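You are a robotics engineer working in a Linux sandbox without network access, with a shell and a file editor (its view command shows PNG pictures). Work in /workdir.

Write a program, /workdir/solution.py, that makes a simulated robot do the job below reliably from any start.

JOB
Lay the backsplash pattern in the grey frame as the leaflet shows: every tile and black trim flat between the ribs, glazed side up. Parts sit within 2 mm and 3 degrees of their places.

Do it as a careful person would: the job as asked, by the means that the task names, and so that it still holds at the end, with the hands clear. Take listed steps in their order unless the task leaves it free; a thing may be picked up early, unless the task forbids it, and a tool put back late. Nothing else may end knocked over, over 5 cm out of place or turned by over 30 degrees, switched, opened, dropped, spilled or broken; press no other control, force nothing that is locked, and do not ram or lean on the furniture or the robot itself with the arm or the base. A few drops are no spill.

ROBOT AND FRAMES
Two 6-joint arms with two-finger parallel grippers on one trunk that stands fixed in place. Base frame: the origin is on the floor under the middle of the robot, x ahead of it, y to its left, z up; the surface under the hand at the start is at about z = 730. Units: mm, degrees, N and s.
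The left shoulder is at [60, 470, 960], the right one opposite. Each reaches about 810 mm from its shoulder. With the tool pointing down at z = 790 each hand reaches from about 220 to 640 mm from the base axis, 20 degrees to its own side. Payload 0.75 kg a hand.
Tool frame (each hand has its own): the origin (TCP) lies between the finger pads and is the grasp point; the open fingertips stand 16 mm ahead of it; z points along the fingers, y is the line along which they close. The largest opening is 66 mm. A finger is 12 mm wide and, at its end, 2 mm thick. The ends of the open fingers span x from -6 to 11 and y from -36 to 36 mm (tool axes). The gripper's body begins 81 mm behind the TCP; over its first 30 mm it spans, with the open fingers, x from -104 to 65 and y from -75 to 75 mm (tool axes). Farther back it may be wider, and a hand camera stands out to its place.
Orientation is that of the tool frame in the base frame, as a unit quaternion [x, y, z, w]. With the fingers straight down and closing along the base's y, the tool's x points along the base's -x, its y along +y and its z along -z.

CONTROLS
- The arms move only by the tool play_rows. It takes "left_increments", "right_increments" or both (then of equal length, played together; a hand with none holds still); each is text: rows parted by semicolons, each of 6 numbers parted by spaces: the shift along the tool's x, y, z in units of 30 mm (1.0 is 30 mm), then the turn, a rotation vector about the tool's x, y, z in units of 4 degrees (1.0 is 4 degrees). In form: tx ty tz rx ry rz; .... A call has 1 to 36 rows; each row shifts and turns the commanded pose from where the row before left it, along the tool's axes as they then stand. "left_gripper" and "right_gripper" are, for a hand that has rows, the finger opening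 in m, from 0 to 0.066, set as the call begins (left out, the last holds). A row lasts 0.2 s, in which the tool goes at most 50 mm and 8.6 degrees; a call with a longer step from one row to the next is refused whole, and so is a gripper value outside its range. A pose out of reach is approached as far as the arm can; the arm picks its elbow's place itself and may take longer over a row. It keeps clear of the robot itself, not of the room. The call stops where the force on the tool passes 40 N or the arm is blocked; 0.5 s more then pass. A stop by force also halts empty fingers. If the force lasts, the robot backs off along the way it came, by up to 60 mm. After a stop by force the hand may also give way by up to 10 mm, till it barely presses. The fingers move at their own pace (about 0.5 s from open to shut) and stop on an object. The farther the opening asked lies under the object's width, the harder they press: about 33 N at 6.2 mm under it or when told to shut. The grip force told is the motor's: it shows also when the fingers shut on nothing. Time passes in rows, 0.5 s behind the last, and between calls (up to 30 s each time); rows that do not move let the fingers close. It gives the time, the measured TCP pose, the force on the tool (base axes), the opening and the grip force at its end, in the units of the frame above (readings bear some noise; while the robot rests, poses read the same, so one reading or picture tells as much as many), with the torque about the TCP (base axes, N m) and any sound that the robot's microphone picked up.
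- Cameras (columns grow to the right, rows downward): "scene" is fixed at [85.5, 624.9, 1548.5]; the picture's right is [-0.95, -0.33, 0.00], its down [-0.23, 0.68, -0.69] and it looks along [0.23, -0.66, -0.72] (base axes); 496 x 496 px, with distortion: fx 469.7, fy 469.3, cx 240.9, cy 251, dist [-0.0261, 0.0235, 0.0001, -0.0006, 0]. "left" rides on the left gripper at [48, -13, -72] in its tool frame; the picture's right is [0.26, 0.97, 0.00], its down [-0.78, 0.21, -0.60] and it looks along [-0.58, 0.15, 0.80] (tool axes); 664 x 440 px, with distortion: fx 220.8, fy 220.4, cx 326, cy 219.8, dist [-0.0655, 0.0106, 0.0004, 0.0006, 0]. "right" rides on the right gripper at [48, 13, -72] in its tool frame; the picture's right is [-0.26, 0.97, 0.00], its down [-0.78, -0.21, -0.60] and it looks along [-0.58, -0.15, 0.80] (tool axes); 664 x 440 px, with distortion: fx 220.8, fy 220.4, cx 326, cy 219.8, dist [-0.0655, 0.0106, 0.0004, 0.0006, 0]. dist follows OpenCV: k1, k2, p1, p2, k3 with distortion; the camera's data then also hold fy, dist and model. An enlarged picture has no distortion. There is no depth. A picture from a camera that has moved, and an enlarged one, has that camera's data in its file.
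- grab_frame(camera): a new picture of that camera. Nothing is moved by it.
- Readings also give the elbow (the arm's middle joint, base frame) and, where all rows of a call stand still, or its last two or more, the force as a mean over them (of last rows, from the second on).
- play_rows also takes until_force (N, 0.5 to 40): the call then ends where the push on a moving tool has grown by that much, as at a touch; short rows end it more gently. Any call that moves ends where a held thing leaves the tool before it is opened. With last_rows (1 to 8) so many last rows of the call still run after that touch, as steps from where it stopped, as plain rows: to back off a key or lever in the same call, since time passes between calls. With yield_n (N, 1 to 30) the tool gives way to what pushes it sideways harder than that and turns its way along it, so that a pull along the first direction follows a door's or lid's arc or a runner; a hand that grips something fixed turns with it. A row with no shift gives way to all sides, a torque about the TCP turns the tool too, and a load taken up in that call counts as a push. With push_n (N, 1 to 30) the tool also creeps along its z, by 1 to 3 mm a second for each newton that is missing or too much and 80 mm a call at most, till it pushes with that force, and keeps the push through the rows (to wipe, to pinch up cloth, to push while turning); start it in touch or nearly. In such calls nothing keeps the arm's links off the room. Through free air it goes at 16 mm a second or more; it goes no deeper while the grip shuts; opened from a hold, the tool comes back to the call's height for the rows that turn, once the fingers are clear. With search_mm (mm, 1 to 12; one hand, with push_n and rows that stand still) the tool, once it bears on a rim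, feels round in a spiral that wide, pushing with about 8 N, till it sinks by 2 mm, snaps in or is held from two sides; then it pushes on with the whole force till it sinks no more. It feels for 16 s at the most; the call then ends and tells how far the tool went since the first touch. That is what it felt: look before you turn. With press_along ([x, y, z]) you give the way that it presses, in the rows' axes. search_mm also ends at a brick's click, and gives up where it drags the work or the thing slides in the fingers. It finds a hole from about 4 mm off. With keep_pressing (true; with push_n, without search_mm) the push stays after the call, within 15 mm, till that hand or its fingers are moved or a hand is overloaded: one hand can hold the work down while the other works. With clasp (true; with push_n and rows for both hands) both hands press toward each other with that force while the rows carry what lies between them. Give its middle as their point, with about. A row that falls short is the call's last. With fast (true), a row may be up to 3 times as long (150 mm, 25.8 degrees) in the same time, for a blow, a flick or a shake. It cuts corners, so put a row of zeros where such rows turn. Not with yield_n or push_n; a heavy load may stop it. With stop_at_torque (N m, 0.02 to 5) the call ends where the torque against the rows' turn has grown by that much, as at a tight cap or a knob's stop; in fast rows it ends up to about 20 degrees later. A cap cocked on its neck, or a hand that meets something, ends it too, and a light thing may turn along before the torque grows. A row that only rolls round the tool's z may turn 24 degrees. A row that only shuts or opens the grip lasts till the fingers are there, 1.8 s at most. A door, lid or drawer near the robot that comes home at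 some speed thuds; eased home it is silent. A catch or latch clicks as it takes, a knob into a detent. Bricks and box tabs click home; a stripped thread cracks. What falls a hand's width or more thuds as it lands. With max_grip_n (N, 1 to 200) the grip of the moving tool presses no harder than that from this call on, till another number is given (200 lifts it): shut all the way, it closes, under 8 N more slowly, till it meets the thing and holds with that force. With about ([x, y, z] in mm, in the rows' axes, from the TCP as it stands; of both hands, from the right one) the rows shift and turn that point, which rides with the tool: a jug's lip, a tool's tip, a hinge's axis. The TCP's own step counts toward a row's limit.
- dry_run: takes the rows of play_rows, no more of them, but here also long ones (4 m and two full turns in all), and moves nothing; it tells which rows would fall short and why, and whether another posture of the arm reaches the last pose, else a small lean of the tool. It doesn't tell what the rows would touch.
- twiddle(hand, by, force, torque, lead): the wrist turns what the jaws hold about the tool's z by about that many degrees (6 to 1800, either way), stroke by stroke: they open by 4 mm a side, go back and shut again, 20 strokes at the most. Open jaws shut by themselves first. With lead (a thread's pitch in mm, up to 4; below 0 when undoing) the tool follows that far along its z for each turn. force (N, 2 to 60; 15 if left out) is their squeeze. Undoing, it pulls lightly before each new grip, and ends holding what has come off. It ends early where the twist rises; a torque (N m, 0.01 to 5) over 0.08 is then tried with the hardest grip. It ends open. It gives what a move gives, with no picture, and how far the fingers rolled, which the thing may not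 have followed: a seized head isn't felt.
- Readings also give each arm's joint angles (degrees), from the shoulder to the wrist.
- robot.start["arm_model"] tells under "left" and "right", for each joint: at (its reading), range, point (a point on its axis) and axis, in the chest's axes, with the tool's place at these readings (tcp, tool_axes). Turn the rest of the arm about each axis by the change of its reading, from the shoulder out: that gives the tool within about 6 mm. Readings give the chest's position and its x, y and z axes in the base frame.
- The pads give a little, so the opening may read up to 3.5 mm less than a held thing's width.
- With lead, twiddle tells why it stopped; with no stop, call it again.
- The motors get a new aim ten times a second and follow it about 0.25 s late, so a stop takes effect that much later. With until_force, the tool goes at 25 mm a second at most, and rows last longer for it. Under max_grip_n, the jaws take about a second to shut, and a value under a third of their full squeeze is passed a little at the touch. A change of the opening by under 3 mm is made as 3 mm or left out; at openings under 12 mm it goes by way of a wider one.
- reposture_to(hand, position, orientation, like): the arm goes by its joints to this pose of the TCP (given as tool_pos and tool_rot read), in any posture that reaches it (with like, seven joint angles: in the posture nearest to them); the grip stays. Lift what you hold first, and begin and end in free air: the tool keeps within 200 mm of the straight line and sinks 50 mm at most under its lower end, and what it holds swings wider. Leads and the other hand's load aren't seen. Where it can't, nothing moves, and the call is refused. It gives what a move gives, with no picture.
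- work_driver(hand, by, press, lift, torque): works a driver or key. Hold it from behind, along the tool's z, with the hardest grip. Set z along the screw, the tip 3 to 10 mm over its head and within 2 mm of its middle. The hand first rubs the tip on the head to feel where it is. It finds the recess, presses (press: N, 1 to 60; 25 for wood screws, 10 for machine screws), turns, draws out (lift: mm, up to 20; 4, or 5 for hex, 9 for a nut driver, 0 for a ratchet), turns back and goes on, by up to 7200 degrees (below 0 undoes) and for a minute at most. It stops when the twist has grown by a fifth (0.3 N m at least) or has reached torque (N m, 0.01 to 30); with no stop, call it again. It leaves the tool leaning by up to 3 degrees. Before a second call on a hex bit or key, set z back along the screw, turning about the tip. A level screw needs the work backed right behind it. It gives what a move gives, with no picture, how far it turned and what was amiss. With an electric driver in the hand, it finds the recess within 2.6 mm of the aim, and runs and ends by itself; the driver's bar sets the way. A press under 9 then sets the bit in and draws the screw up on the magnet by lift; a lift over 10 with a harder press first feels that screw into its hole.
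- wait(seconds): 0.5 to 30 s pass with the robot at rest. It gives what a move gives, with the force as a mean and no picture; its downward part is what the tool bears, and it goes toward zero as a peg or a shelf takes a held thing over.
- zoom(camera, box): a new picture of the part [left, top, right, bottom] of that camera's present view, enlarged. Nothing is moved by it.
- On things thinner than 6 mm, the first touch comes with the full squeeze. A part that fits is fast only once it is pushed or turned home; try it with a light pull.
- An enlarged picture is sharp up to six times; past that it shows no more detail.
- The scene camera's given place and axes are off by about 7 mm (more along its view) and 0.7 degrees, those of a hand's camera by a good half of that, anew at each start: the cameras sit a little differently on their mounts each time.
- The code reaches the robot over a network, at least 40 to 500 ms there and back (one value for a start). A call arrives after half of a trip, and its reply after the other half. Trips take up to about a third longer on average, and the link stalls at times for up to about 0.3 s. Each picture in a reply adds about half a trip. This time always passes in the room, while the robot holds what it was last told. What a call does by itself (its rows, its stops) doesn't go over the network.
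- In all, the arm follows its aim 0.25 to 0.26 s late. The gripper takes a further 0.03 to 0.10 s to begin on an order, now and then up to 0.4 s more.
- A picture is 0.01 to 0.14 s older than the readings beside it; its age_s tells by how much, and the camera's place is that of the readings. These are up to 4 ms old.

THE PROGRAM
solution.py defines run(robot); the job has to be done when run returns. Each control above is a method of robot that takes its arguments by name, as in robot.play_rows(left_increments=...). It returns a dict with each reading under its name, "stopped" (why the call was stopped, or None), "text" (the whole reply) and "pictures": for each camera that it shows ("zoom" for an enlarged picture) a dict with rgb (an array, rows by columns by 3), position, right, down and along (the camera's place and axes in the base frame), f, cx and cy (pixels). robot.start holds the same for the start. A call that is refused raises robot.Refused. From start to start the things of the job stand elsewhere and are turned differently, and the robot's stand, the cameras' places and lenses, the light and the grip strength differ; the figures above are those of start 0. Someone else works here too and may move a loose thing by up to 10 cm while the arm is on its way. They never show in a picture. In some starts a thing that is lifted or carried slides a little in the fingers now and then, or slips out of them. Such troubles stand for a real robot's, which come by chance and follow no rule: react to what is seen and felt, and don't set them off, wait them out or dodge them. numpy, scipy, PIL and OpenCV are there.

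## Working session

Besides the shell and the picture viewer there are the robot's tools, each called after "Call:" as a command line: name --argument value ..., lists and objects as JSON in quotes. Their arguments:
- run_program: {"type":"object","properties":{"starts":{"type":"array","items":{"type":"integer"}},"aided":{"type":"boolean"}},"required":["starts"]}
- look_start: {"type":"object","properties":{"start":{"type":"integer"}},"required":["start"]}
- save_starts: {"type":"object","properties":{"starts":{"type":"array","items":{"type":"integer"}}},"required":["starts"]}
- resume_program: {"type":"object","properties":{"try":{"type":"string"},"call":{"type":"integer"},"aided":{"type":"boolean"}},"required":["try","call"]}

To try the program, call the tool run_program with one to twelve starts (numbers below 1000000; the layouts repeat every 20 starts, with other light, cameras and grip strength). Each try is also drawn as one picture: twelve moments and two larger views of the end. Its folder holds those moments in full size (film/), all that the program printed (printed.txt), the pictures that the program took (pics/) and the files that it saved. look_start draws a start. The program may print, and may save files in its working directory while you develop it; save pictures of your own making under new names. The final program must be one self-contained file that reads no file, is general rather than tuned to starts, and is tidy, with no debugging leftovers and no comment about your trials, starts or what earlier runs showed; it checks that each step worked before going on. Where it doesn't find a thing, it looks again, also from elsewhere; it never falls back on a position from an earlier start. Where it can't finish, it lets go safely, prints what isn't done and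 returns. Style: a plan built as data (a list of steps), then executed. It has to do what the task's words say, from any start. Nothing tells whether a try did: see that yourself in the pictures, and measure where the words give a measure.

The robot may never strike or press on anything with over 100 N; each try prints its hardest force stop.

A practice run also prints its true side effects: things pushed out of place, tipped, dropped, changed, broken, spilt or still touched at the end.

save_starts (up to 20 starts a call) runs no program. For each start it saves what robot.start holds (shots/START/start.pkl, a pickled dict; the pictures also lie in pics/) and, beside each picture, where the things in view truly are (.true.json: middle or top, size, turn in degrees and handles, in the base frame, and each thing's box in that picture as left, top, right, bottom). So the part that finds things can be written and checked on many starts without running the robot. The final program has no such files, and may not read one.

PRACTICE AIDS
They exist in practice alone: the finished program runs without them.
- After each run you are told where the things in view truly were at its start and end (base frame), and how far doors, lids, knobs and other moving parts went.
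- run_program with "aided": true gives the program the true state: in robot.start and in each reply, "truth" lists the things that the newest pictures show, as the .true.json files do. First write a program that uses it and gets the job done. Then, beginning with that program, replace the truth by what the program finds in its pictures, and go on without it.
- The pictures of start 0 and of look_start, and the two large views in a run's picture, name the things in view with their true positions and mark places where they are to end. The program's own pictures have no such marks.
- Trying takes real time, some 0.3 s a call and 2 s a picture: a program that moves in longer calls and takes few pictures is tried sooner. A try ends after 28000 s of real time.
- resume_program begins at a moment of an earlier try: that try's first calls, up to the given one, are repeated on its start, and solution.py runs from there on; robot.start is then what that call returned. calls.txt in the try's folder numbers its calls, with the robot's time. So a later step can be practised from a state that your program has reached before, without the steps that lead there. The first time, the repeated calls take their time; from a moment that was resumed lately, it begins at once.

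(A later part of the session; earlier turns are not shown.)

```bash
cd /workdir/dev; cat src/00_head.py src/10_geom.py src/15_job.py src/20_arm.py
```

```text
"""Lays the leaflet's backsplash pattern in the grey frame, with two arms and their hand cameras.

Units are mm and degrees. Poses are 4 x 4 matrices, in the base frame unless their name says otherwise.
"""
import itertools
from collections import Counter
from contextlib import suppress
from dataclasses import dataclass, replace
from functools import cached_property

import cv2
import numpy as np
from numpy.linalg import inv, norm
from scipy.linalg import block_diag
from scipy.ndimage import gaussian_filter1d
from scipy.spatial.transform import Rotation


# ---------------------------------------------------------------- geometry

def motion(x=0.0, y=0.0, z=0.0, rx=0.0, ry=0.0, rz=0.0):
    """The pose with this shift and this rotation vector."""
    pose = np.eye(4)
    pose[:3, :3] = cv2.Rodrigues(np.radians([rx, ry, rz]))[0]
    pose[:3, 3] = x, y, z
    return pose


def twist(pose):
    """The shift and the rotation vector of a pose."""
    return np.r_[pose[:3, 3], Rotation.from_matrix(pose[:3, :3]).as_rotvec(degrees=True)]


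def apply(pose, points):
    return np.asarray(points, float) @ pose[:3, :3].T + pose[:3, 3]


def shifted(pose, shift):
    result = pose.copy()
    result[:3, 3] += shift
    return result


def raised(pose, height):
    return shifted(pose, (0, 0, height))


def wrap(angle, period=360):
    return (angle + period / 2) % period - period / 2


def heading(pose):
    return np.degrees(np.arctan2(pose[1, 0], pose[0, 0]))


def tilt(pose):
    return np.degrees(np.arccos(min(1.0, abs(pose[2, 2]))))


def first(items):
    return items[0]


def spread(*deviations):
    """A covariance with these standard deviations."""
    return np.diag(np.square(np.array(deviations, float)))


def box_corners(xs, ys, zs):
    return np.array(list(itertools.product(xs, ys, zs)), float)


def sample_lines(lines, step, margin, fewest=2):
    """Evenly spaced points on line segments, and the segments' directions there."""
    points, directions = [], []
    for start, end in np.array(lines, float):
        length = norm(end - start)
        along = (end - start) / length
        for distance in np.linspace(margin, length - margin, max(fewest, int((length - 2 * margin) / step) + 1)):
            points.append(start + along * distance)
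            directions.append(along)
    return np.array(points), np.array(directions)


def rectangle(length, width, z=0.0):
    """The sides of a centred rectangle, anticlockwise from above."""
    corners = [(sx * length / 2, sy * width / 2, z) for sx, sy in ((1, -1), (1, 1), (-1, 1), (-1, -1))]
    return list(zip(corners, corners[1:] + corners[:1]))


# ---------------------------------------------------------------- the job

BOARD_Z, FLOOR_Z = 742.0, 754.0
RIB_HEIGHT, GRID, PLAY = 5.0, 48.0, 1.25
FRAME_SIZE, OUTER_RIBS = (242.0, 338.0), (226.0, 322.0)
SIZES = {"square": (45.0, 45.0, 12.0), "long": (93.0, 45.0, 12.0),
         "short trim": (189.0, 14.0, 22.0), "long trim": (319.0, 14.0, 22.0)}
# For each glaze, and the bare clay under it: the mix of red, green, blue, colourfulness and saturation in which it
# stands out, and the limits that tell it from the others. These are logarithms, against the frame's grey: red over
# blue, green over both, and lightness.
GLAZES = {"blue": ((-0.8, -0.2, 1.0, 0.0, 0), ((-9, -0.38), (-0.3, 0.12), (-9, 9))),
          "green": ((-0.8, 1.0, -0.2, 0.0, 0), ((-0.6, 0.25), (0.16, 9), (-9, 9))),
          "yellow": ((0.4, 0.6, -1.0, 0.0, 0), ((0.5, 9), (0.16, 9), (-9, 9))),
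          "white": ((0.1, 0.2, 0.2, -0.5, 0), ((-0.3, 0.19), (-0.12, 0.12), (0.12, 9))),
          "black": ((-0.15, -0.15, -0.1, 0.0, -200), ((-0.4, 0.2), (-0.15, 0.13), (-9, -0.5))),
          "clay": ((2.0, -2.8, 0.7, 0.0, 0), ((0.46, 9), (-0.4, 0.008), (-1.2, 9)))}


@dataclass(frozen=True)
class Place:
    """Where a part belongs: its middle and heading in the frame (x away from the robot, y to its left)."""
    name: str
    colour: str
    shape: str
    x: float
    y: float
    yaw: float = 0.0

    @property
    def kind(self):
        return self.colour, self.shape

    @property
    def pose(self):
        return motion(self.x, self.y, SIZES[self.shape][2], rz=self.yaw)


def tile_place(colour, rows, columns):
    """Rows count from the frame's far side, columns from its left."""
    shape = "square" if len(rows) == len(columns) else "long"
    return Place(f"{colour} {shape} tile at row {rows[0] + 1}, column {columns[0] + 1}", colour, shape,
                 (1.5 - np.mean(rows)) * GRID, (2.5 - np.mean(columns)) * GRID, 90.0 * (len(columns) - 1))


# The leaflet's steps. Within a step the order leaves every tile one free side for a finger.
LEAFLET = [
    [tile_place(colour, (0,), (column,))
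     for column, colour in enumerate(("blue", "white", "blue", "blue", "white", "blue"))],
    [tile_place("green", (1, 2), (2,)), tile_place("white", (1,), (0, 1)), tile_place("yellow", (2,), (1,)),
     tile_place("green", (2, 3), (0,)), tile_place("white", (3,), (1, 2))],
    [tile_place("white", (1,), (3, 4)), tile_place("green", (2, 3), (3,)), tile_place("yellow", (2,), (4,)),
     tile_place("green", (1, 2), (5,)), tile_place("white", (3,), (4, 5))],
    [Place("far trim", "black", "long trim", 104.5, 0.0, 90.0),
     Place("left trim", "black", "short trim", 0.0, 152.5), Place("right trim", "black", "short trim", 0.0, -152.5),
     Place("near trim", "black", "long trim", -104.5, 0.0, 90.0)],
]

PLACES = list(itertools.chain(*LEAFLET))

# ---------------------------------------------------------------- the arms

SIDES = {"left": 1, "right": -1}
ELBOW_OFFSET, UPPER_ARM, FOREARM, HAND = 59.55, 300.0, 300.0, 199.7
DOWN = np.diag([-1.0, 1.0, -1.0, 1.0])
FULL_OPENING = 66.0
# The middle between the fingertips, in the tool frame, and the height at which it crosses the board when empty.
TIP, TRAVEL_Z = np.array([2.9, 0.0, 17.3]), 815.0
# How far the command leads each joint (friction and sag), turning backward and forward.
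JOINT_LEAD = np.array([[-0.1, -2.1, -0.65, -0.12, -0.25, -0.05], [0.1, -0.4, -0.05, 0.0, 0.1, 0.2]])


def shoulder(side):
    return np.array([60.0, 470.0 * SIDES[side], 960.0])


def forward(side, joints):
    """The tool's pose at these joint angles."""
    waist, lift, elbow, roll, bend, spin = joints
    return (motion(*shoulder(side), rz=waist) @ motion(ry=lift) @ motion(ELBOW_OFFSET, 0, UPPER_ARM, ry=elbow)
            @ motion(z=FOREARM, rz=roll) @ motion(ry=bend) @ motion(rz=spin) @ motion(z=HAND))


def inverse(side, pose):
    """The joint angles for a tool pose; out of reach they give a stretched arm."""
    wrist = pose[:3, 3] - HAND * pose[:3, 2] - shoulder(side)
    upper, crank = np.hypot(ELBOW_OFFSET, UPPER_ARM), np.arctan2(ELBOW_OFFSET, UPPER_ARM)
    fold = np.arccos(np.clip((wrist @ wrist - upper ** 2 - FOREARM ** 2) / (2 * upper * FOREARM), -1, 1))
    lift = (np.arctan2(norm(wrist[:2]), wrist[2]) - crank
            - np.arctan2(FOREARM * np.sin(fold), upper + FOREARM * np.cos(fold)))
    waist, lift, elbow = np.degrees([np.arctan2(wrist[1], wrist[0]), lift, crank + fold])
    rest = (motion(rz=waist) @ motion(ry=lift + elbow))[:3, :3].T @ pose[:3, :3]
    return np.r_[waist, lift, elbow, np.degrees([np.arctan2(rest[1, 2], rest[0, 2]), np.arccos(min(1.0, rest[2, 2])),
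                                                 np.arctan2(rest[2, 1], -rest[2, 0])])]


def wrist_room(joints):
    """How many degrees the wrist is bent beyond the straight line where it would flip over."""
    roll, bend = np.radians(joints[3]), joints[4]
    return bend * (np.cos(roll) + 0.7 * abs(np.sin(roll))) - 12


def within_limits(joints, margin):
    _, lift, elbow, _, bend, spin = joints
    return (lift < 68 - margin and 30 + 2 * margin < elbow < 165 and bend < 122 - margin and abs(spin) < 165
            and wrist_room(joints) > 0)


def tool_pose(position, yaw=0.0, lean=0.0):
    """The tool pointing down, turned by yaw, with the wrist leaning toward the camera's side."""
    return motion(*position, rz=yaw) @ DOWN @ motion(ry=-lean)


def parking(side):
    return tool_pose((340, 440 * SIDES[side], 930))


def reading(reply, side):
    pose = motion(*reply[side + "_tool_pos"])
    pose[:3, :3] = Rotation.from_quat(reply[side + "_tool_rot"]).as_matrix()
    return pose


class Arm:
    """One arm. It takes true poses and allows for the joints' offsets, sag and friction."""

    def __init__(self, robot, side):
        self.robot, self.side = robot, side
        self.offsets = np.zeros(6)
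        self.mount_error = np.zeros(6)
        self.grey = None
        self.leads = JOINT_LEAD.copy()
        self.turning = np.zeros(6, int)
        self.command, self.adrift = reading(robot.start, side), True
        self.read(robot.start)

    def read(self, reply):
        self.joints = inverse(self.side, reading(reply, self.side))
        self.opening = reply[self.side + "_opening"]

    @property
    def pose(self):
        return forward(self.side, self.joints + self.offsets)

    @property
    def lead(self):
        return inverse(self.side, self.command) - self.joints

    def joints_for(self, pose):
        return inverse(self.side, pose) - self.offsets

    def reaches(self, pose, margin=0.0):
        return within_limits(self.joints_for(pose), margin)

    def line(self, start, goal, step):
        """Poses on a straight line. The hand turns the way that keeps its wrist off the stop, and does not flip it."""
        def chart(pose):
            axis = np.cross(pose[:3, 2], (0, 0, 1))
            lean = axis / max(norm(axis), 1e-9) * tilt(pose)
            yaw, bearing = heading(motion(0, 0, 0, *-lean) @ pose @ DOWN), inverse(self.side, pose)[0]
            return np.r_[pose[:3, 3], bearing + wrap(yaw - bearing), apply(motion(rz=-yaw), lean)[:2]]

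        begin, end = chart(start), chart(goal)
        count = int(max(norm((end - begin)[:3]) / step, norm((end - begin)[3:]) / 6.5)) + 1
        poses = [motion(*point[:3], rz=point[3]) @ motion(rx=point[4], ry=point[5]) @ DOWN
                 for point in np.linspace(begin, end, count + 1)[1:]]
        for pose in poses[:-1]:
            upright = -min(0.0, wrist_room(self.joints_for(pose)))
            sideways = motion(rz=inverse(self.side, pose)[0])[:3, 1]
            pose[:3, :3] = motion(0, 0, 0, *sideways * upright)[:3, :3] @ pose[:3, :3]
            pose[2, 3] += 0.7 * upright
        return poses

    def play(self, commands, opening=None, **options):
        """Sends the command through these poses (as the motors read them); returns why it stopped, if it did.
        After a stop or a row out of reach the robot sets the command anew, and it is no longer known exactly."""
        rows = []
        for command in commands:
            whole = twist(inv(self.command) @ command)
            count = int(max(norm(whole[:3]) / 48, norm(whole[3:]) / 8.4)) + 1
            for left in range(count, 0, -1):
                step = twist(inv(self.command) @ command) / left
                self.command = self.command @ motion(*step)
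                rows.append(" ".join(f"{value:.5f}" for value in step / (30, 30, 30, 4, 4, 4)))
        if opening is not None:
            options[self.side + "_gripper"] = float(np.clip(opening, 0, FULL_OPENING)) / 1000
        for done in range(0, len(rows), 36):
            options[self.side + "_increments"] = ";".join(rows[done:done + 36])
            reply = self.robot.play_rows(**options)
            self.read(reply)
            if reply["stopped"] or "out of reach" in reply["text"]:
                self.command, self.adrift = reading(reply, self.side), True
                return reply["stopped"]
        return None

    def move(self, *waypoints, step=32.0, learn=0.15, **options):
        """Moves through true poses. In free air it also learns, at this rate, how far each joint trails."""
        start, joints, lead, commands = self.pose, self.joints, self.lead, []
        for goal in waypoints:
            for pose in self.line(start, goal, step):
                change = self.joints_for(pose) - joints
                moving = np.abs(change) > 0.03
                self.turning = np.where(moving, change > 0, self.turning)
                lead = np.where(moving, self.leads[self.turning, range(6)], lead)
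                joints = np.where(moving, joints + change, joints)
                commands.append(forward(self.side, joints + lead))
            start = goal
        driven = np.abs(joints - self.joints) > 0.25
        stopped = self.play(commands, **options)
        if learn and not self.adrift:
            lesson = driven * np.clip(self.lead - self.leads[self.turning, range(6)], -0.8, 0.8)
            self.leads += 0.15 * lesson
            self.leads[self.turning, range(6)] += learn * lesson
        return stopped

    def travel(self, goal, height=TRAVEL_Z, load=(TIP,), **options):
        """Goes up, across and down. On the way across, the load (points in the tool frame) stays above the height."""
        def lifted(pose):
            return raised(pose, max(0.0, height - apply(pose, load)[:, 2].min()))

        start, end = lifted(self.pose), lifted(goal)
        if self.adrift:
            self.regain(start)
        stopped = self.move(start, *map(lifted, self.line(start, end, 40)), end, goal, step=45, **options)
        if self.adrift and not stopped:
            self.regain(end)
            stopped = self.move(end, goal)
        return stopped

    def regain(self, pose):
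        """Makes the command known again, in the free air above this pose."""
        self.move(raised(pose, 25))
        with suppress(self.robot.Refused):
            self.reposture(raised(pose, 25))

    def settle(self, goal, tolerance, tries=6):
        """Comes down on the goal until the fingertips are within the tolerance (level, vertical, angle) of it."""
        for attempt in range(tries):
            if attempt:
                self.move(raised(goal, 8), step=6, learn=0.3)
            if self.move(goal, step=6, learn=0.35) or self.adrift or self.is_at(goal, tolerance):
                return

    def is_at(self, goal, tolerance):
        miss = apply(goal, TIP) - apply(self.pose, TIP)
        angle = norm(twist(inv(self.pose) @ goal)[3:])
        return bool(np.all(np.array([norm(miss[:2]), abs(miss[2]), angle]) <= tolerance))

    def reposture(self, goal):
        """Goes to a pose by the joints, after which the command is known exactly."""
        joints = self.joints_for(goal) + self.leads.mean(0)
        command = forward(self.side, joints)
        self.read(self.robot.reposture_to(
            hand=self.side, position=command[:3, 3].tolist(),
            orientation=Rotation.from_matrix(command[:3, :3]).as_quat().tolist(),
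            like=np.insert(joints * ((-1, 1, 1, -1, 1, -1) if self.side == "left" else 1), 2, 0).tolist()))
        self.command, self.adrift = command, False

    def grip(self, opening):
        self.play([self.command], opening)

    def relax(self):
        """Stops pressing on whatever the hand touches."""
        self.play([forward(self.side, self.joints + self.leads.mean(0))])
```

```bash
cd /workdir/dev; cat src/30_view.py src/40_world.py
```

```text
# ---------------------------------------------------------------- pictures

# A finger, in the tool frame, with y counted from its pad: the tip's corners and the edges that start there.
TIP_NEAR, TIP_OUTER, TIP_FAR = np.array([[7.79, 0, 17.39], [7.67, 1.58, 17.78], [-2.06, -0.15, 17.04]])
EDGE_OUTER, EDGE_FAR = np.array([[0.195, 0.442, -1], [-0.368, 0.102, -1]])
FINGER_BULK = [
    np.array([TIP_NEAR, TIP_OUTER, TIP_FAR, TIP_OUTER + 66 * EDGE_OUTER, TIP_FAR + 75 * EDGE_FAR, (20, 5, -49)]),
    np.array([(x, y, z) for x, z in ((21, -41), (27, -46), (30, -53), (30, -80), (-20, -80), (-20, -52))
              for y in (4, 28)] + [(30, 45, -80), (-33, 45, -80)], float)]


def camera_mount(side):
    """The hand camera's nominal pose in the tool frame."""
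    sign = SIDES[side]
    along, right = np.array([-0.5767, 0.1525 * sign, 0.8026]), np.array([0.2556 * sign, 0.9668, 0.0])
    return axes_pose((48.3, -12.8 * sign, -72.2), right, np.cross(along, right), along)


def axes_pose(position, *axes):
    pose = motion(*position)
    pose[:3, :3] = Rotation.from_matrix(np.transpose(axes)).as_matrix()
    return pose


def on_finger(points, sign, opening):
    return (np.asarray(points) + (0, opening / 2, 0)) * (1, sign, 1)


def colour_planes(shades):
    red, green, blue = np.moveaxis(shades, -1, 0)
    return np.stack([red - blue, green - (red + blue) / 2, (red + green + blue) / 3], -1)


class View:
    """A hand camera's picture, freed of distortion, with the arm's state at that moment."""

    def __init__(self, arm, picture):
        self.arm, self.opening = arm, arm.opening
        given = axes_pose(picture["position"], picture["right"], picture["down"], picture["along"])
        self.joints = inverse(arm.side, given @ inv(camera_mount(arm.side)))
        self.focal, self.centre = picture["f"], np.array([picture["cx"], picture["cy"]])
        rgb = picture["rgb"].astype(np.float32)
        self.outside = np.ones(rgb.shape[:2], np.uint8)
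        self.outside[3:-3, 3:-3] = 0
        if "dist" in picture:
            lens = np.array([[self.focal, 0, self.centre[0]], [0, picture["fy"], self.centre[1]], [0, 0, 1]])
            self.centre = self.centre + 30
            ideal = np.array([[self.focal, 0, self.centre[0]], [0, self.focal, self.centre[1]], [0, 0, 1]])
            maps = cv2.initUndistortRectifyMap(lens, np.array(picture["dist"]), None, ideal,
                                               (rgb.shape[1] + 60, rgb.shape[0] + 60), cv2.CV_32FC1)
            rgb = cv2.remap(rgb, *maps, cv2.INTER_CUBIC, borderMode=cv2.BORDER_REPLICATE).clip(0, 255)
            self.outside = cv2.remap(self.outside, *maps, cv2.INTER_NEAREST, borderValue=1)
            self.outside[:, :3] = self.outside[:, -3:] = self.outside[:3] = self.outside[-3:] = 1
        self.rgb = rgb
        self.shades = np.log(rgb + 5)
        self.light = self.shades.mean(2)
        self.glazes = {}

    @property
    def from_tool(self):
        return inv(camera_mount(self.arm.side)) @ motion(*self.arm.mount_error)

    @property
    def from_base(self):
        return self.from_tool @ inv(forward(self.arm.side, self.joints + self.arm.offsets))

    def project(self, points):
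        return points[..., :2] / np.maximum(points[..., 2:], 1.0) * self.focal + self.centre

    def at(self, image, pixels):
        rows = np.clip(pixels[..., 1] + 0.5, 0, image.shape[0] - 1).astype(int)
        return image[rows, np.clip(pixels[..., 0] + 0.5, 0, image.shape[1] - 1).astype(int)]

    @cached_property
    def hues(self):
        return colour_planes(blurred(self.shades, 0.8) - np.float32(np.log(self.arm.grey + 5)))

    def glaze(self, colour):
        """Two planes: one in which this glaze stands out, and how like the glaze each pixel is."""
        if colour not in self.glazes:
            mix, limits = map(np.float32, GLAZES[colour])
            inside = np.minimum(self.hues - limits[:, 0], limits[:, 1] - self.hues) / np.float32((0.1, 0.06, 0.15))
            balanced = self.rgb * np.float32(140 / self.arm.grey)
            red, green, blue = cv2.split(balanced)
            highest = np.maximum(np.maximum(red, green), blue)
            colourfulness = highest - np.minimum(np.minimum(red, green), blue)
            self.glazes[colour] = np.dstack([balanced @ mix[:3] + colourfulness * (mix[3] + mix[4] / (highest + 20)),
                                             np.clip(0.5 + np.minimum.reduce(cv2.split(inside)) / 2, 0, 1)])
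        return self.glazes[colour]

    def covered(self, solids=(), margin=2):
        """The pixels that show the fingers or one of these convex solids (corners in the camera's frame)."""
        fingers = [apply(self.from_tool, on_finger(bulk, sign, self.opening))
                   for bulk in FINGER_BULK for sign in (1, -1)]
        mask = np.zeros_like(self.outside)
        for corners in fingers + list(solids):
            front, back = corners[corners[:, 2] > 5], corners[corners[:, 2] <= 5]
            cuts = [a + (b - a) * (a[2] - 5) / (a[2] - b[2]) for a in front for b in back]
            if len(front):
                outline = cv2.convexHull(np.round(self.project(np.array([*front, *cuts]))).astype(np.int32))
                cv2.fillConvexPoly(mask, outline, 1)
        mask[int(self.centre[1] + 0.7 * self.focal):] = 1
        return (cv2.dilate(mask, np.ones((2 * margin + 1,) * 2, np.uint8)) | self.outside) > 0

    def profiles(self, image, pixels, normals, reach):
        """The image along each normal, in half pixels, averaged a little along the edge."""
        across = np.arange(-2 * reach, 2 * reach + 1)[:, None, None] / 2
        along = np.array([-1.5, 0, 1.5])[:, None]
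        grid = pixels[:, None, None] + across * normals[:, None, None] + along * (normals[:, None, None, ::-1] * (-1, 1))
        grid = grid.astype(np.float32).reshape(len(pixels), -1, 2)
        values = cv2.remap(image, grid, None, cv2.INTER_CUBIC, borderMode=cv2.BORDER_REPLICATE)
        return values.reshape(len(pixels), -1, 3, *image.shape[2:]).mean(2)


@dataclass
class Edges:
    """Points on a model's edges, how such an edge shows in a picture, and how far the real ones may lie off."""
    points: np.ndarray
    directions: np.ndarray
    image: np.ndarray
    response: callable
    hidden: np.ndarray
    slop: float = 0.0

    def find(self, view, pose, reach):
        """The visible points' count, and for those found: the points, their pixels and the edges' normals."""
        seen = apply(pose, self.points)
        pixels = view.project(seen)
        tangents = view.project(apply(pose, self.points + 0.1 * self.directions)) - pixels
        normals = tangents[:, ::-1] * (-1, 1) / (norm(tangents, axis=1)[:, None] + 1e-12)
        visible = (seen[:, 2] > 15) & (norm(seen, axis=1) < 2.3 * view.focal) & ~view.at(self.hidden, pixels)
        points, pixels, normals = self.points[visible], pixels[visible], normals[visible]
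        if not len(points):
            return 0, points, pixels, normals
        reach += round(2 * self.slop * view.focal / np.median(seen[visible, 2]))
        strength = self.response(view.profiles(self.image, pixels, normals, reach + 3))[:, 6:-6]
        best = np.clip(strength.argmax(1), 1, strength.shape[1] - 2)
        before, peak, after = (strength[np.arange(len(best)), best + k] for k in (-1, 0, 1))
        offset = (best + 0.5 * (before - after) / np.minimum(before - 2 * peak + after, -1e-9)) / 2 - reach
        found = (peak > 1) & (peak >= before) & (peak >= after)
        return len(points), points[found], (pixels + offset[:, None] * normals)[found], normals[found]


def ridge_response(profiles):
    return -gaussian_filter1d(profiles - profiles.mean(1, keepdims=True), 1.6, axis=1, order=2) * 170


def falling_response(level):
    """The response to a drop by about this much, going outward."""
    return lambda profiles: -gaussian_filter1d(profiles, 1.6, axis=1, order=1) * 6 / level


@dataclass
class Fit:
    """A model's pose in the camera's frame, what the picture tells about it, and how many edge points agree."""
    pose: np.ndarray
    information: np.ndarray
    agreeing: int
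    visible: int

    @property
    def support(self):
        return self.agreeing / max(self.visible, 1)


def fit_edges(view, pose, prior, edge_sets, reaches, expected=None, swell=0.01):
    """Adjusts a model's pose to its edges. The prior is a covariance about the expected pose, in the model's frame.
    All edges together may seem to lie farther in or out than they do, by about swell pixels."""
    expected = pose if expected is None else expected
    stiffness, bias = block_diag(inv(prior), swell ** -2), 0.0
    for reach in reaches:
        counts, *marks = zip(*(edges.find(view, pose, reach) for edges in edge_sets))
        slops = np.repeat([edges.slop for edges in edge_sets], [len(points) for points in marks[0]])
        points, pixels, normals = map(np.vstack, marks)
        for _ in range(4):
            seen = apply(pose, points)
            noise = np.hypot(1, 2 * slops * view.focal / seen[:, 2])
            misses = ((view.project(seen) - pixels) * normals).sum(1) + bias
            slopes = np.c_[normals, -(normals * seen[:, :2]).sum(1) / seen[:, 2]] * (view.focal / seen[:, 2:])
            slopes = slopes @ pose[:3, :3]
            jacobian = np.c_[slopes, np.radians(np.cross(points, slopes)), np.ones(len(points))]
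            weighted = jacobian.T * (2 / (noise ** 2 + (6 * misses / reach) ** 2))
            information = weighted @ jacobian
            pull = weighted @ misses + stiffness @ np.r_[twist(inv(expected) @ pose), bias]
            change = -np.linalg.solve(information + stiffness, pull)
            pose, bias = pose @ motion(*change[:6]), bias + change[6]
    shared = np.outer(information[:6, 6], information[6, :6]) / (information + stiffness)[6, 6]
    agreeing = int((np.abs(misses) < noise * min(1.5, 0.5 * reaches[-1])).sum())
    return Fit(pose, information[:6, :6] - shared, agreeing, sum(counts))


def search(view, pose, prior, stages, seed=0, count=1500):
    """Random search, ever narrower, for the pose that puts each stage's weighted points on its image's high values."""
    random, root, best = np.random.default_rng(seed), np.linalg.cholesky(prior), np.zeros((1, 6))
    for width, terms in stages:
        trials = best[random.integers(len(best), size=count)] + random.normal(size=(count, 6)) @ root.T * width
        turns = Rotation.from_rotvec(trials[:, 3:], degrees=True).as_matrix()
        scores = 0
        for image, points, weights in terms:
            placed = points @ turns.transpose(0, 2, 1) + trials[:, None, :3]
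            scores = scores + (view.at(image, view.project(apply(pose, placed))) * weights).sum(1)
        best = trials[np.argsort(-scores)[:20]]
    return pose @ motion(*best[0])


def blurred(image, sigma):
    return cv2.GaussianBlur(image.astype(np.float32), (0, 0), sigma)


def locate_fingers(view):
    """The tool frame as the camera truly sees it, from the outlines of the dark fingers."""
    outline = [TIP_OUTER + 28 * EDGE_OUTER, TIP_OUTER, TIP_NEAR, TIP_FAR, TIP_FAR + 30 * EDGE_FAR]
    lines = []
    for sign in (1, -1):
        corners = on_finger(outline, sign, view.opening)[::sign]
        lines += zip(corners, corners[1:])
    points, directions = sample_lines(lines, 1.0, 0.6)
    outward = np.cross(directions, apply(inv(view.from_tool), np.zeros(3)) - points)
    outward /= norm(outward, axis=1)[:, None]
    dark = -np.tanh(3 * (view.light - np.log(90.0))) * (1 - view.outside)
    pairs, weights = np.vstack([points - outward, points + outward])[::3], np.repeat([1, -1], len(points))[::3]
    scale = view.focal / 220
    stages = [(width, [(blurred(dark, blur * scale), pairs, weights)]) for width, blur in ((1, 3), (0.4, 2), (0.15, 1))]
    prior = spread(5, 4, 5, 0.4, 0.4, 0.4)
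    nominal = inv(camera_mount(view.arm.side))
    edges = Edges(points, directions, -view.rgb.mean(2), falling_response(20), view.outside > 0)
    return fit_edges(view, search(view, nominal, prior, stages), prior, [edges], (6, 4, 3, 3), nominal)


# ---------------------------------------------------------------- the frame and the parts

def rib_lines():
    """The ribs' crests in the frame, in pieces one grid step long, and the four outer ribs."""
    pieces = set()
    for place in itertools.chain(*LEAFLET[:3]):
        length, width, _ = SIZES[place.shape]
        for start, end in rectangle(length + 3, width + 3):
            ends = apply(place.pose, np.linspace(start, end, 1 + round(norm(np.subtract(end, start)) / GRID)))
            ends = [(round(x), round(y), RIB_HEIGHT) for x, y, _ in ends]
            pieces.update(tuple(sorted(pair)) for pair in zip(ends, ends[1:]))
    return sorted(pieces) + rectangle(*OUTER_RIBS, RIB_HEIGHT)


RIB_POINTS, RIB_DIRECTIONS = sample_lines(rib_lines(), 4.0, 3.0)


def over_frame(frame, points):
    return np.all(np.abs(apply(inv(frame), points)[..., :2]) < np.divide(FRAME_SIZE, 2), axis=-1)



def on_board(frame, points):
    """Whether points lie over the board. Beyond its far end stands the leaflet, with tiles pictured on it."""
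    ahead, aside = np.moveaxis((points - frame[:3, 3])[..., :2], -1, 0)
    return (-260 < ahead) & (ahead < 135) & (np.abs(aside) < 520)
```

```bash
cd /workdir/dev; cat src/45_parts.py src/47_frame.py
```

```text
@dataclass(eq=False)
class Part:
    """A tile or trim. Its pose has the origin in the middle of the upper face and x along the long side. A trim that
    has fallen over has its glaze toward y (fallen is 1) or away from it (-1). A stray part has left the spot where
    it lay at first. A laid part has a place, and a seat: its pose in the frame."""
    colour: str
    shape: str
    pose: np.ndarray
    fallen: int = 0
    stray: bool = False
    place: Place = None
    seat: np.ndarray = None

    @property
    def kind(self):
        return self.colour, self.shape

    @property
    def face(self):
        return "clay" if self.fallen else self.colour

    @property
    def size(self):
        length, width, height = SIZES[self.shape]
        return np.array((length, height, width) if self.fallen else (length, width, height))

    @property
    def is_trim(self):
        return "trim" in self.shape

    @property
    def turns(self):
        """The turns after which it has the same outline."""
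        return (0, 90, 180, 270) if self.shape == "square" else (0, 180)

    @property
    def view_yaws(self):
        """The hand's yaws for a picture of all of it: a trim lies across the picture."""
        return [wrap(heading(self.pose) + turn) for turn in (90, -90)] if self.is_trim else [0]

    def contains(self, points, grow=0.0):
        inside = apply(inv(self.pose), points) + (0, 0, self.size[2] / 2)
        return np.all(np.abs(inside) < self.size / 2 + grow, axis=-1)

    def spans(self, points, grow=0.0):
        """Which of the points lie above or below it."""
        return np.all(np.abs(apply(inv(self.pose), points)[..., :2]) < self.size[:2] / 2 + grow, axis=-1)

    def blocks(self, eye, points):
        """Which of the points it hides from the eye."""
        start, ends = (apply(inv(self.pose), p) + (0, 0, self.size[2] / 2) for p in (eye, points))
        half = self.size / 2 + (2.0, 2.0, 0.3)
        crossings = (np.array([-half, half])[:, None] - start) / (ends - start + 1e-9)
        return crossings.min(0).max(1) < np.minimum(crossings.max(0).min(1), 1.0)

    def corners(self, grow=0.0):
        length, width = self.size[:2] / 2 + grow
        return box_corners((-length, length), (-width, width), (0, -self.size[2]))

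    def grid(self, grow=0.0, z=0.0):
        """Points all over its upper face, or a level parallel to it."""
        return box_corners(*(np.linspace(-half, half, int(half / 4) + 2) for half in self.size[:2] / 2 + grow), (z,))

    def solid(self, view, grow=2.0):
        """Its corners in the camera's frame."""
        return apply(view.from_base @ self.pose, self.corners(grow))

    def nearest_turn(self, pose):
        """That turn of the pose which is nearest to its own."""
        return min((pose @ motion(rz=turn) for turn in self.turns), key=lambda pose: abs(heading(inv(pose) @ self.pose)))

    def offsets_from(self, pose):
        """How far its upper corners lie from where they would at that pose: along, across and in height."""
        corners = self.corners()[::2]
        return apply(inv(self.nearest_turn(pose)) @ self.pose, corners) - corners


GLAZE_DEPTH, GLAZE_RADIUS, GLAZE_INSET = 2.7, 1.5, 0.1


def outline(part, eye):
    """Points on the outline of the rounded glaze, or of a fallen trim's clay, as seen from this point, and the
    outline's directions."""
    points, directions = sample_lines(rectangle(*part.size[:2]), 3.0 if part.is_trim else 2.0, 2.5, 14)
    outward, up = np.cross(directions, (0, 0, 1)), np.array([0.0, 0.0, 1.0])
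    facing = (((eye - points) * outward).sum(1) > 0)[:, None]
    if part.fallen:
        glazed = outward[:, 1:2] * part.fallen > 0.5
        return points - np.where(glazed, GLAZE_DEPTH * outward, facing * part.size[2] * up), directions
    centres = points - GLAZE_RADIUS * (outward + up)
    across = np.cross(directions, eye - centres)
    across /= norm(across, axis=1)[:, None]
    return np.where(facing, points - GLAZE_DEPTH * up - GLAZE_INSET * outward,
                    centres + GLAZE_RADIUS * across), directions


def glaze_response(profiles):
    """A drop in contrast with the glaze just inside it and, preferably, none outside."""
    contrast, likeness = np.moveaxis(profiles, -1, 0)
    inside = np.max([np.roll(likeness, k, axis=1) for k in (3, 4, 5, 6)], 0)
    outside = np.min([np.roll(likeness, -k, axis=1) for k in (3, 4, 5, 6)], 0)
    return -gaussian_filter1d(contrast, 1.6, axis=1, order=1) * inside * (1 - 0.5 * outside)


def part_edges(view, part, pose, hidden, others=(), into=np.eye(4)):
    """The outline of a part at about this pose in the camera, as edges of a model in which it has the pose into."""
    points, directions = outline(part, inv(pose)[:3, 3])
    camera = inv(view.from_base)
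    in_base, shown = apply(camera @ pose, points), np.ones(len(points), bool)
    for other in others:
        if other is not part:
            shown &= ~other.blocks(camera[:3, 3], in_base)
    return Edges(apply(into, points[shown]), directions[shown] @ into[:3, :3].T, view.glaze(part.face),
                 glaze_response, hidden)


def fit_part(view, part, pose, prior, others):
    """The part's pose in the camera, from a guess with this covariance. Against others of its colour it has no edge."""
    hidden = view.covered([other.solid(view, 0.0) for other in others if other.face == part.face], margin=1)
    hidden, eye = hidden | view.covered(), inv(pose)[:3, 3]
    points, directions = (values[::2] for values in outline(part, eye))
    outward = np.cross(directions, eye - points) * 2.5 / view.focal
    glaze = (view.glaze(part.face)[..., 1] - 0.5) * ~hidden
    rim = np.vstack([points - outward, points + outward]), np.repeat([1.0, -0.8], len(points))
    stages = [(width, [(blurred(glaze, blur), *rim)]) for width, blur in ((1, 5), (0.5, 3), (0.25, 2), (0.1, 1.5))]
    fits = []
    for start, first_reaches in ((pose, (5, 4)), (search(view, pose, prior, stages, count=400), (10, 6))):
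        for reaches in (first_reaches, (4, 3, 2)):
            edges = part_edges(view, part, start, hidden, others)
            fit = fit_edges(view, start, prior, [edges], reaches, pose, swell=0.7 if part.is_trim else 0.01)
            start = fit.pose
        fits.append(fit)
    return max(fits, key=lambda fit: fit.agreeing)


def likeness_along(view, part, pose, colour, y):
    """How like this colour the picture is along a line at the level of the part's upper face."""
    line = np.linspace((-0.45 * part.size[0], y, 0), (0.45 * part.size[0], y, 0), 30)
    return view.at(view.glaze(colour)[..., 1], view.project(apply(pose, line))).mean()


def locate(view, part, doubt, others, from_base):
    """Corrects a part's pose by a picture, and finds out on which side a fallen trim has its glaze. Returns the
    fit, or None if the part is not there."""
    options = []
    for side in (1, -1) if part.fallen else (0,):
        fit = fit_part(view, replace(part, fallen=side), from_base @ part.pose, doubt, others)
        glaze = likeness_along(view, part, fit.pose, part.colour, side * (part.size[1] - GLAZE_DEPTH) / 2)
        options.append((fit.support + 2 * glaze, fit, side))
    _, fit, side = max(options, key=first)
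    say("locate", part.shape, [(round(a, 2), f.agreeing, f.visible, s) for a, f, s in options], twist(inv(from_base @ part.pose) @ fit.pose))  # DEV
    if fit.support < 0.6 or fit.agreeing < 25:
        return None
    part.pose, part.fallen = inv(from_base) @ fit.pose, side
    return fit


def bed(part, frame, others):
    """Puts a guessed part level on what lies under it. Returns the doubt about that pose."""
    spots = apply(part.pose, part.grid(-2))
    on_frame = frame[2, 3] + RIB_HEIGHT * (np.arange(len(spots)) % 2)
    levels = np.where(over_frame(frame, spots), on_frame, BOARD_Z)
    for other in others:
        levels = np.where(other.spans(spots, 1.5), np.maximum(levels, other.pose[2, 3]), levels)
    span = np.ptp(levels)
    part.pose = motion(*part.pose[:2, 3], levels.max() - span / 3 + part.size[2], rz=heading(part.pose))
    pitch, roll = 0.15 + 0.6 * np.degrees(span / part.size[:2])
    return spread(5, 5, 0.5 + span / 3, 0.1 if part.is_trim else roll, pitch, 4)


def guesses(view, blank, frame, known):
    """Parts like the blank that could explain patches of its colour in this picture which no known part does."""
    camera, (length, width, _) = inv(view.from_base), blank.size
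    fringe = cv2.dilate(view.covered().astype(np.uint8), np.ones((5, 5), np.uint8)) > 0
    explained = view.covered([part.solid(view, 2.0) for part in known if blank.face in (part.face, "clay")])
    patches = ((view.glaze(blank.face)[..., 1] > 0.5) & ~explained).astype(np.uint8)
    patches = cv2.morphologyEx(patches, cv2.MORPH_OPEN, np.ones((3, 3), np.uint8))
    for contour in cv2.findContours(patches, cv2.RETR_LIST, cv2.CHAIN_APPROX_NONE)[0]:
        pixels = contour[:, 0].astype(float)
        rays = np.c_[(pixels - view.centre) / view.focal, np.ones(len(pixels))] @ camera[:3, :3].T
        if len(pixels) < 30 or view.at(fringe, pixels).any() or rays[:, 2].max() > -0.4:
            continue
        part = replace(blank, pose=motion(z=FLOOR_Z))
        for _ in range(2):
            rim = (camera[:2, 3] + rays[:, :2] * (part.pose[2, 3] - camera[2, 3]) / rays[:, 2:]).astype(np.float32)
            middle, sides, yaw = cv2.minAreaRect(rim)
            part.pose = motion(*middle, part.pose[2, 3], rz=yaw + 90 * (sides[0] < sides[1]))
            bed(part, frame, known)
        share = cv2.contourArea(rim) / (length * width)
        if not 0.2 < share < (2.0 if blank.fallen else 1.4) or max(sides) > 1.15 * np.hypot(length, width):
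            continue
        if share < 0.8 or max(sides) < 0.92 * length:
            scores = np.where(patches, 1.0, np.where(explained, 0.0, -1.0))
            stages = [(narrow, [(blurred(scores, 1 + 2 * narrow), part.grid(-2), 1.0)]) for narrow in (1, 0.4, 0.15)]
            doubt = spread(length / 4, width / 4, 0.1, 0.1, 0.1, 2 if part.is_trim else 40)
            part.pose = camera @ search(view, view.from_base @ part.pose, doubt, stages)
        yield part


def is_new(view, part, fit, known):
    """Whether the fit shows a part that is not known yet, and not just the glaze of a trim that lies on its side."""
    beyond = -np.sign(inv(fit.pose)[1, 3]) * (part.size[1] / 2 + 6)
    return (fit.support > 0.78 and fit.agreeing > 0.35 * len(outline(part, np.ones(3))[0])
            and not any(other.spans(apply(part.pose, part.grid()), 3).mean() > 0.75
                        for other in known if other.colour == part.colour)
            and not (part.face == "black" and likeness_along(view, part, fit.pose, "clay", beyond) > 0.5))

def frame_edges(view, pose, parts):
    """The ribs and the laid tiles' outlines, for the frame at about this pose in the camera."""
    laid = [replace(part, pose=inv(view.from_base) @ pose @ part.seat) for part in parts if part.place]
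    loose = [part.solid(view) for part in parts if not part.place]
    hidden = view.covered(loose)
    return [Edges(RIB_POINTS, RIB_DIRECTIONS, view.light, ridge_response,
                  view.covered(loose + [part.solid(view, 1.0) for part in laid]), slop=0.15),
            *(replace(part_edges(view, part, pose @ part.seat, hidden, laid, part.seat), slop=0.5)
              for part in laid if not part.is_trim)]


def rough_frame(view, pose, prior, parts, seed):
    """Finds the frame roughly: bluer than the board round it, with dark grooves along its ribs, and by its tiles."""
    hidden = view.covered([part.solid(view) for part in parts if not part.place])
    laid = [replace(part, pose=part.seat) for part in parts if part.place]
    warmth = colour_planes(view.shades)[..., 0]
    cool, warm = np.percentile(warmth[~hidden], (8, 60))
    coolness = np.tanh(((cool + warm) / 2 - warmth) * 8) * ~hidden
    inner, outer = (sample_lines(rectangle(FRAME_SIZE[0] + grow, FRAME_SIZE[1] + grow, z), 16, 4)[0]
                    for grow, z in ((-14, 0), (24, BOARD_Z - FLOOR_Z)))
    bare = RIB_POINTS[::3] - (0, 0, 3)
    for part in laid:
        bare = bare[~part.contains(bare, 3)]
    middle = bare[::4]
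    rim = (np.vstack([inner, middle, outer]), np.repeat([0.02, 0.01, -0.03], [len(inner), len(middle), len(outer)]))
    faces = {}
    for part in laid:
        spots = sample_lines(rectangle(*part.size[:2] - 8), 30.0, 3.0)[0]
        faces[part.colour] = [*faces.get(part.colour, []), *apply(part.pose, spots)]
    near_fingers = cv2.dilate(hidden.astype(np.uint8), np.ones((7, 7), np.uint8)) > 0
    stages = []
    for width, blur, share in ((1, 4, 0.3), (0.5, 4, 0.5), (0.25, 3, 1), (0.12, 2, 1), (0.06, 1.5, 1), (0.03, 1.2, 1)):
        grooves = np.clip(blurred(view.light, 2.5 * blur) - blurred(view.light, blur), -0.04, 0.04) * ~near_fingers
        glazes = [(blurred(view.glaze(colour)[..., 1] * ~hidden, blur), np.array(spots), 0.06)
                  for colour, spots in faces.items()]
        stages.append((width, [(blurred(coolness, blur), *rim), (grooves, bare, share), *glazes]))
    return search(view, pose, prior, stages, seed)


def fit_frame(view, pose, prior, parts):
    """The frame's pose in the camera. Where its edges do not match at once, it is searched for."""
    fits = [fit_edges(view, pose, prior, frame_edges(view, pose, parts), (6, 4, 3, 3, 3))]
    wider = prior + spread(3, 3, 2, 0.5, 0.5, 0.7)
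    for seed in range(4):
        if fits[-1].support > 0.75 or fits[0].visible < 60:
            break
        start = rough_frame(view, pose, wider, parts, seed)
        fits.append(fit_edges(view, start, wider, frame_edges(view, start, parts), (4, 3, 3, 3), pose))
    return max(fits, key=lambda fit: fit.agreeing)


class Calibration:
    """A Kalman filter over the frame's pose and both arms' joint offsets and camera mounts."""

    def __init__(self, arms):
        self.arms = arms
        self.frame_state = np.array([480.0, 20.0, FLOOR_Z, 0.0])
        self.doubt_all(70)

    def doubt_all(self, shift):
        self.covariance = spread(shift, shift, 2, 5, *([2.0] * 6 + [0.3] * 6) * 2)

    @property
    def frame(self):
        return motion(*self.frame_state[:3], rz=self.frame_state[3])

    def adjust(self, change):
        self.frame_state += change[:4]
        for arm, part in zip(self.arms.values(), change[4:].reshape(2, 12)):
            arm.offsets += part[:6]
            arm.mount_error += part[6:]

    def loosen(self, shift, turn):
        """Allows that the frame has moved by about this much."""
        self.covariance[:4, :4] += spread(shift, shift, 0, turn)

    def predict(self, view):
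        """The frame's pose in the camera, and its derivative by the filter's state."""
        pose, columns = view.from_base @ self.frame, []
        for change in np.eye(len(self.covariance)) * 0.01:
            self.adjust(change)
            columns.append(twist(inv(pose) @ view.from_base @ self.frame) / 0.01)
            self.adjust(-change)
        return pose, np.transpose(columns)

    def expect(self, view):
        pose, slopes = self.predict(view)
        return pose, slopes @ self.covariance @ slopes.T + spread(0.5, 0.5, 0.5, 0.1, 0.1, 0.1)

    def update(self, view, fit):
        noise = inv(fit.information + 1e-4 * np.eye(6)) * 4 + spread(0.3, 0.3, 0.3, 0.07, 0.07, 0.07)
        total = np.zeros(len(self.covariance))
        for _ in range(3):
            pose, slopes = self.predict(view)
            gain = self.covariance @ slopes.T @ inv(slopes @ self.covariance @ slopes.T + noise)
            change = gain @ (twist(inv(pose) @ fit.pose) + slopes @ total) - total
            self.adjust(change)
            total += change
        self.covariance -= gain @ slopes @ self.covariance
        self.covariance = (self.covariance + self.covariance.T) / 2 + spread(0, 0, 0, 0, *([0.02] * 6 + [0] * 6) * 2)
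```

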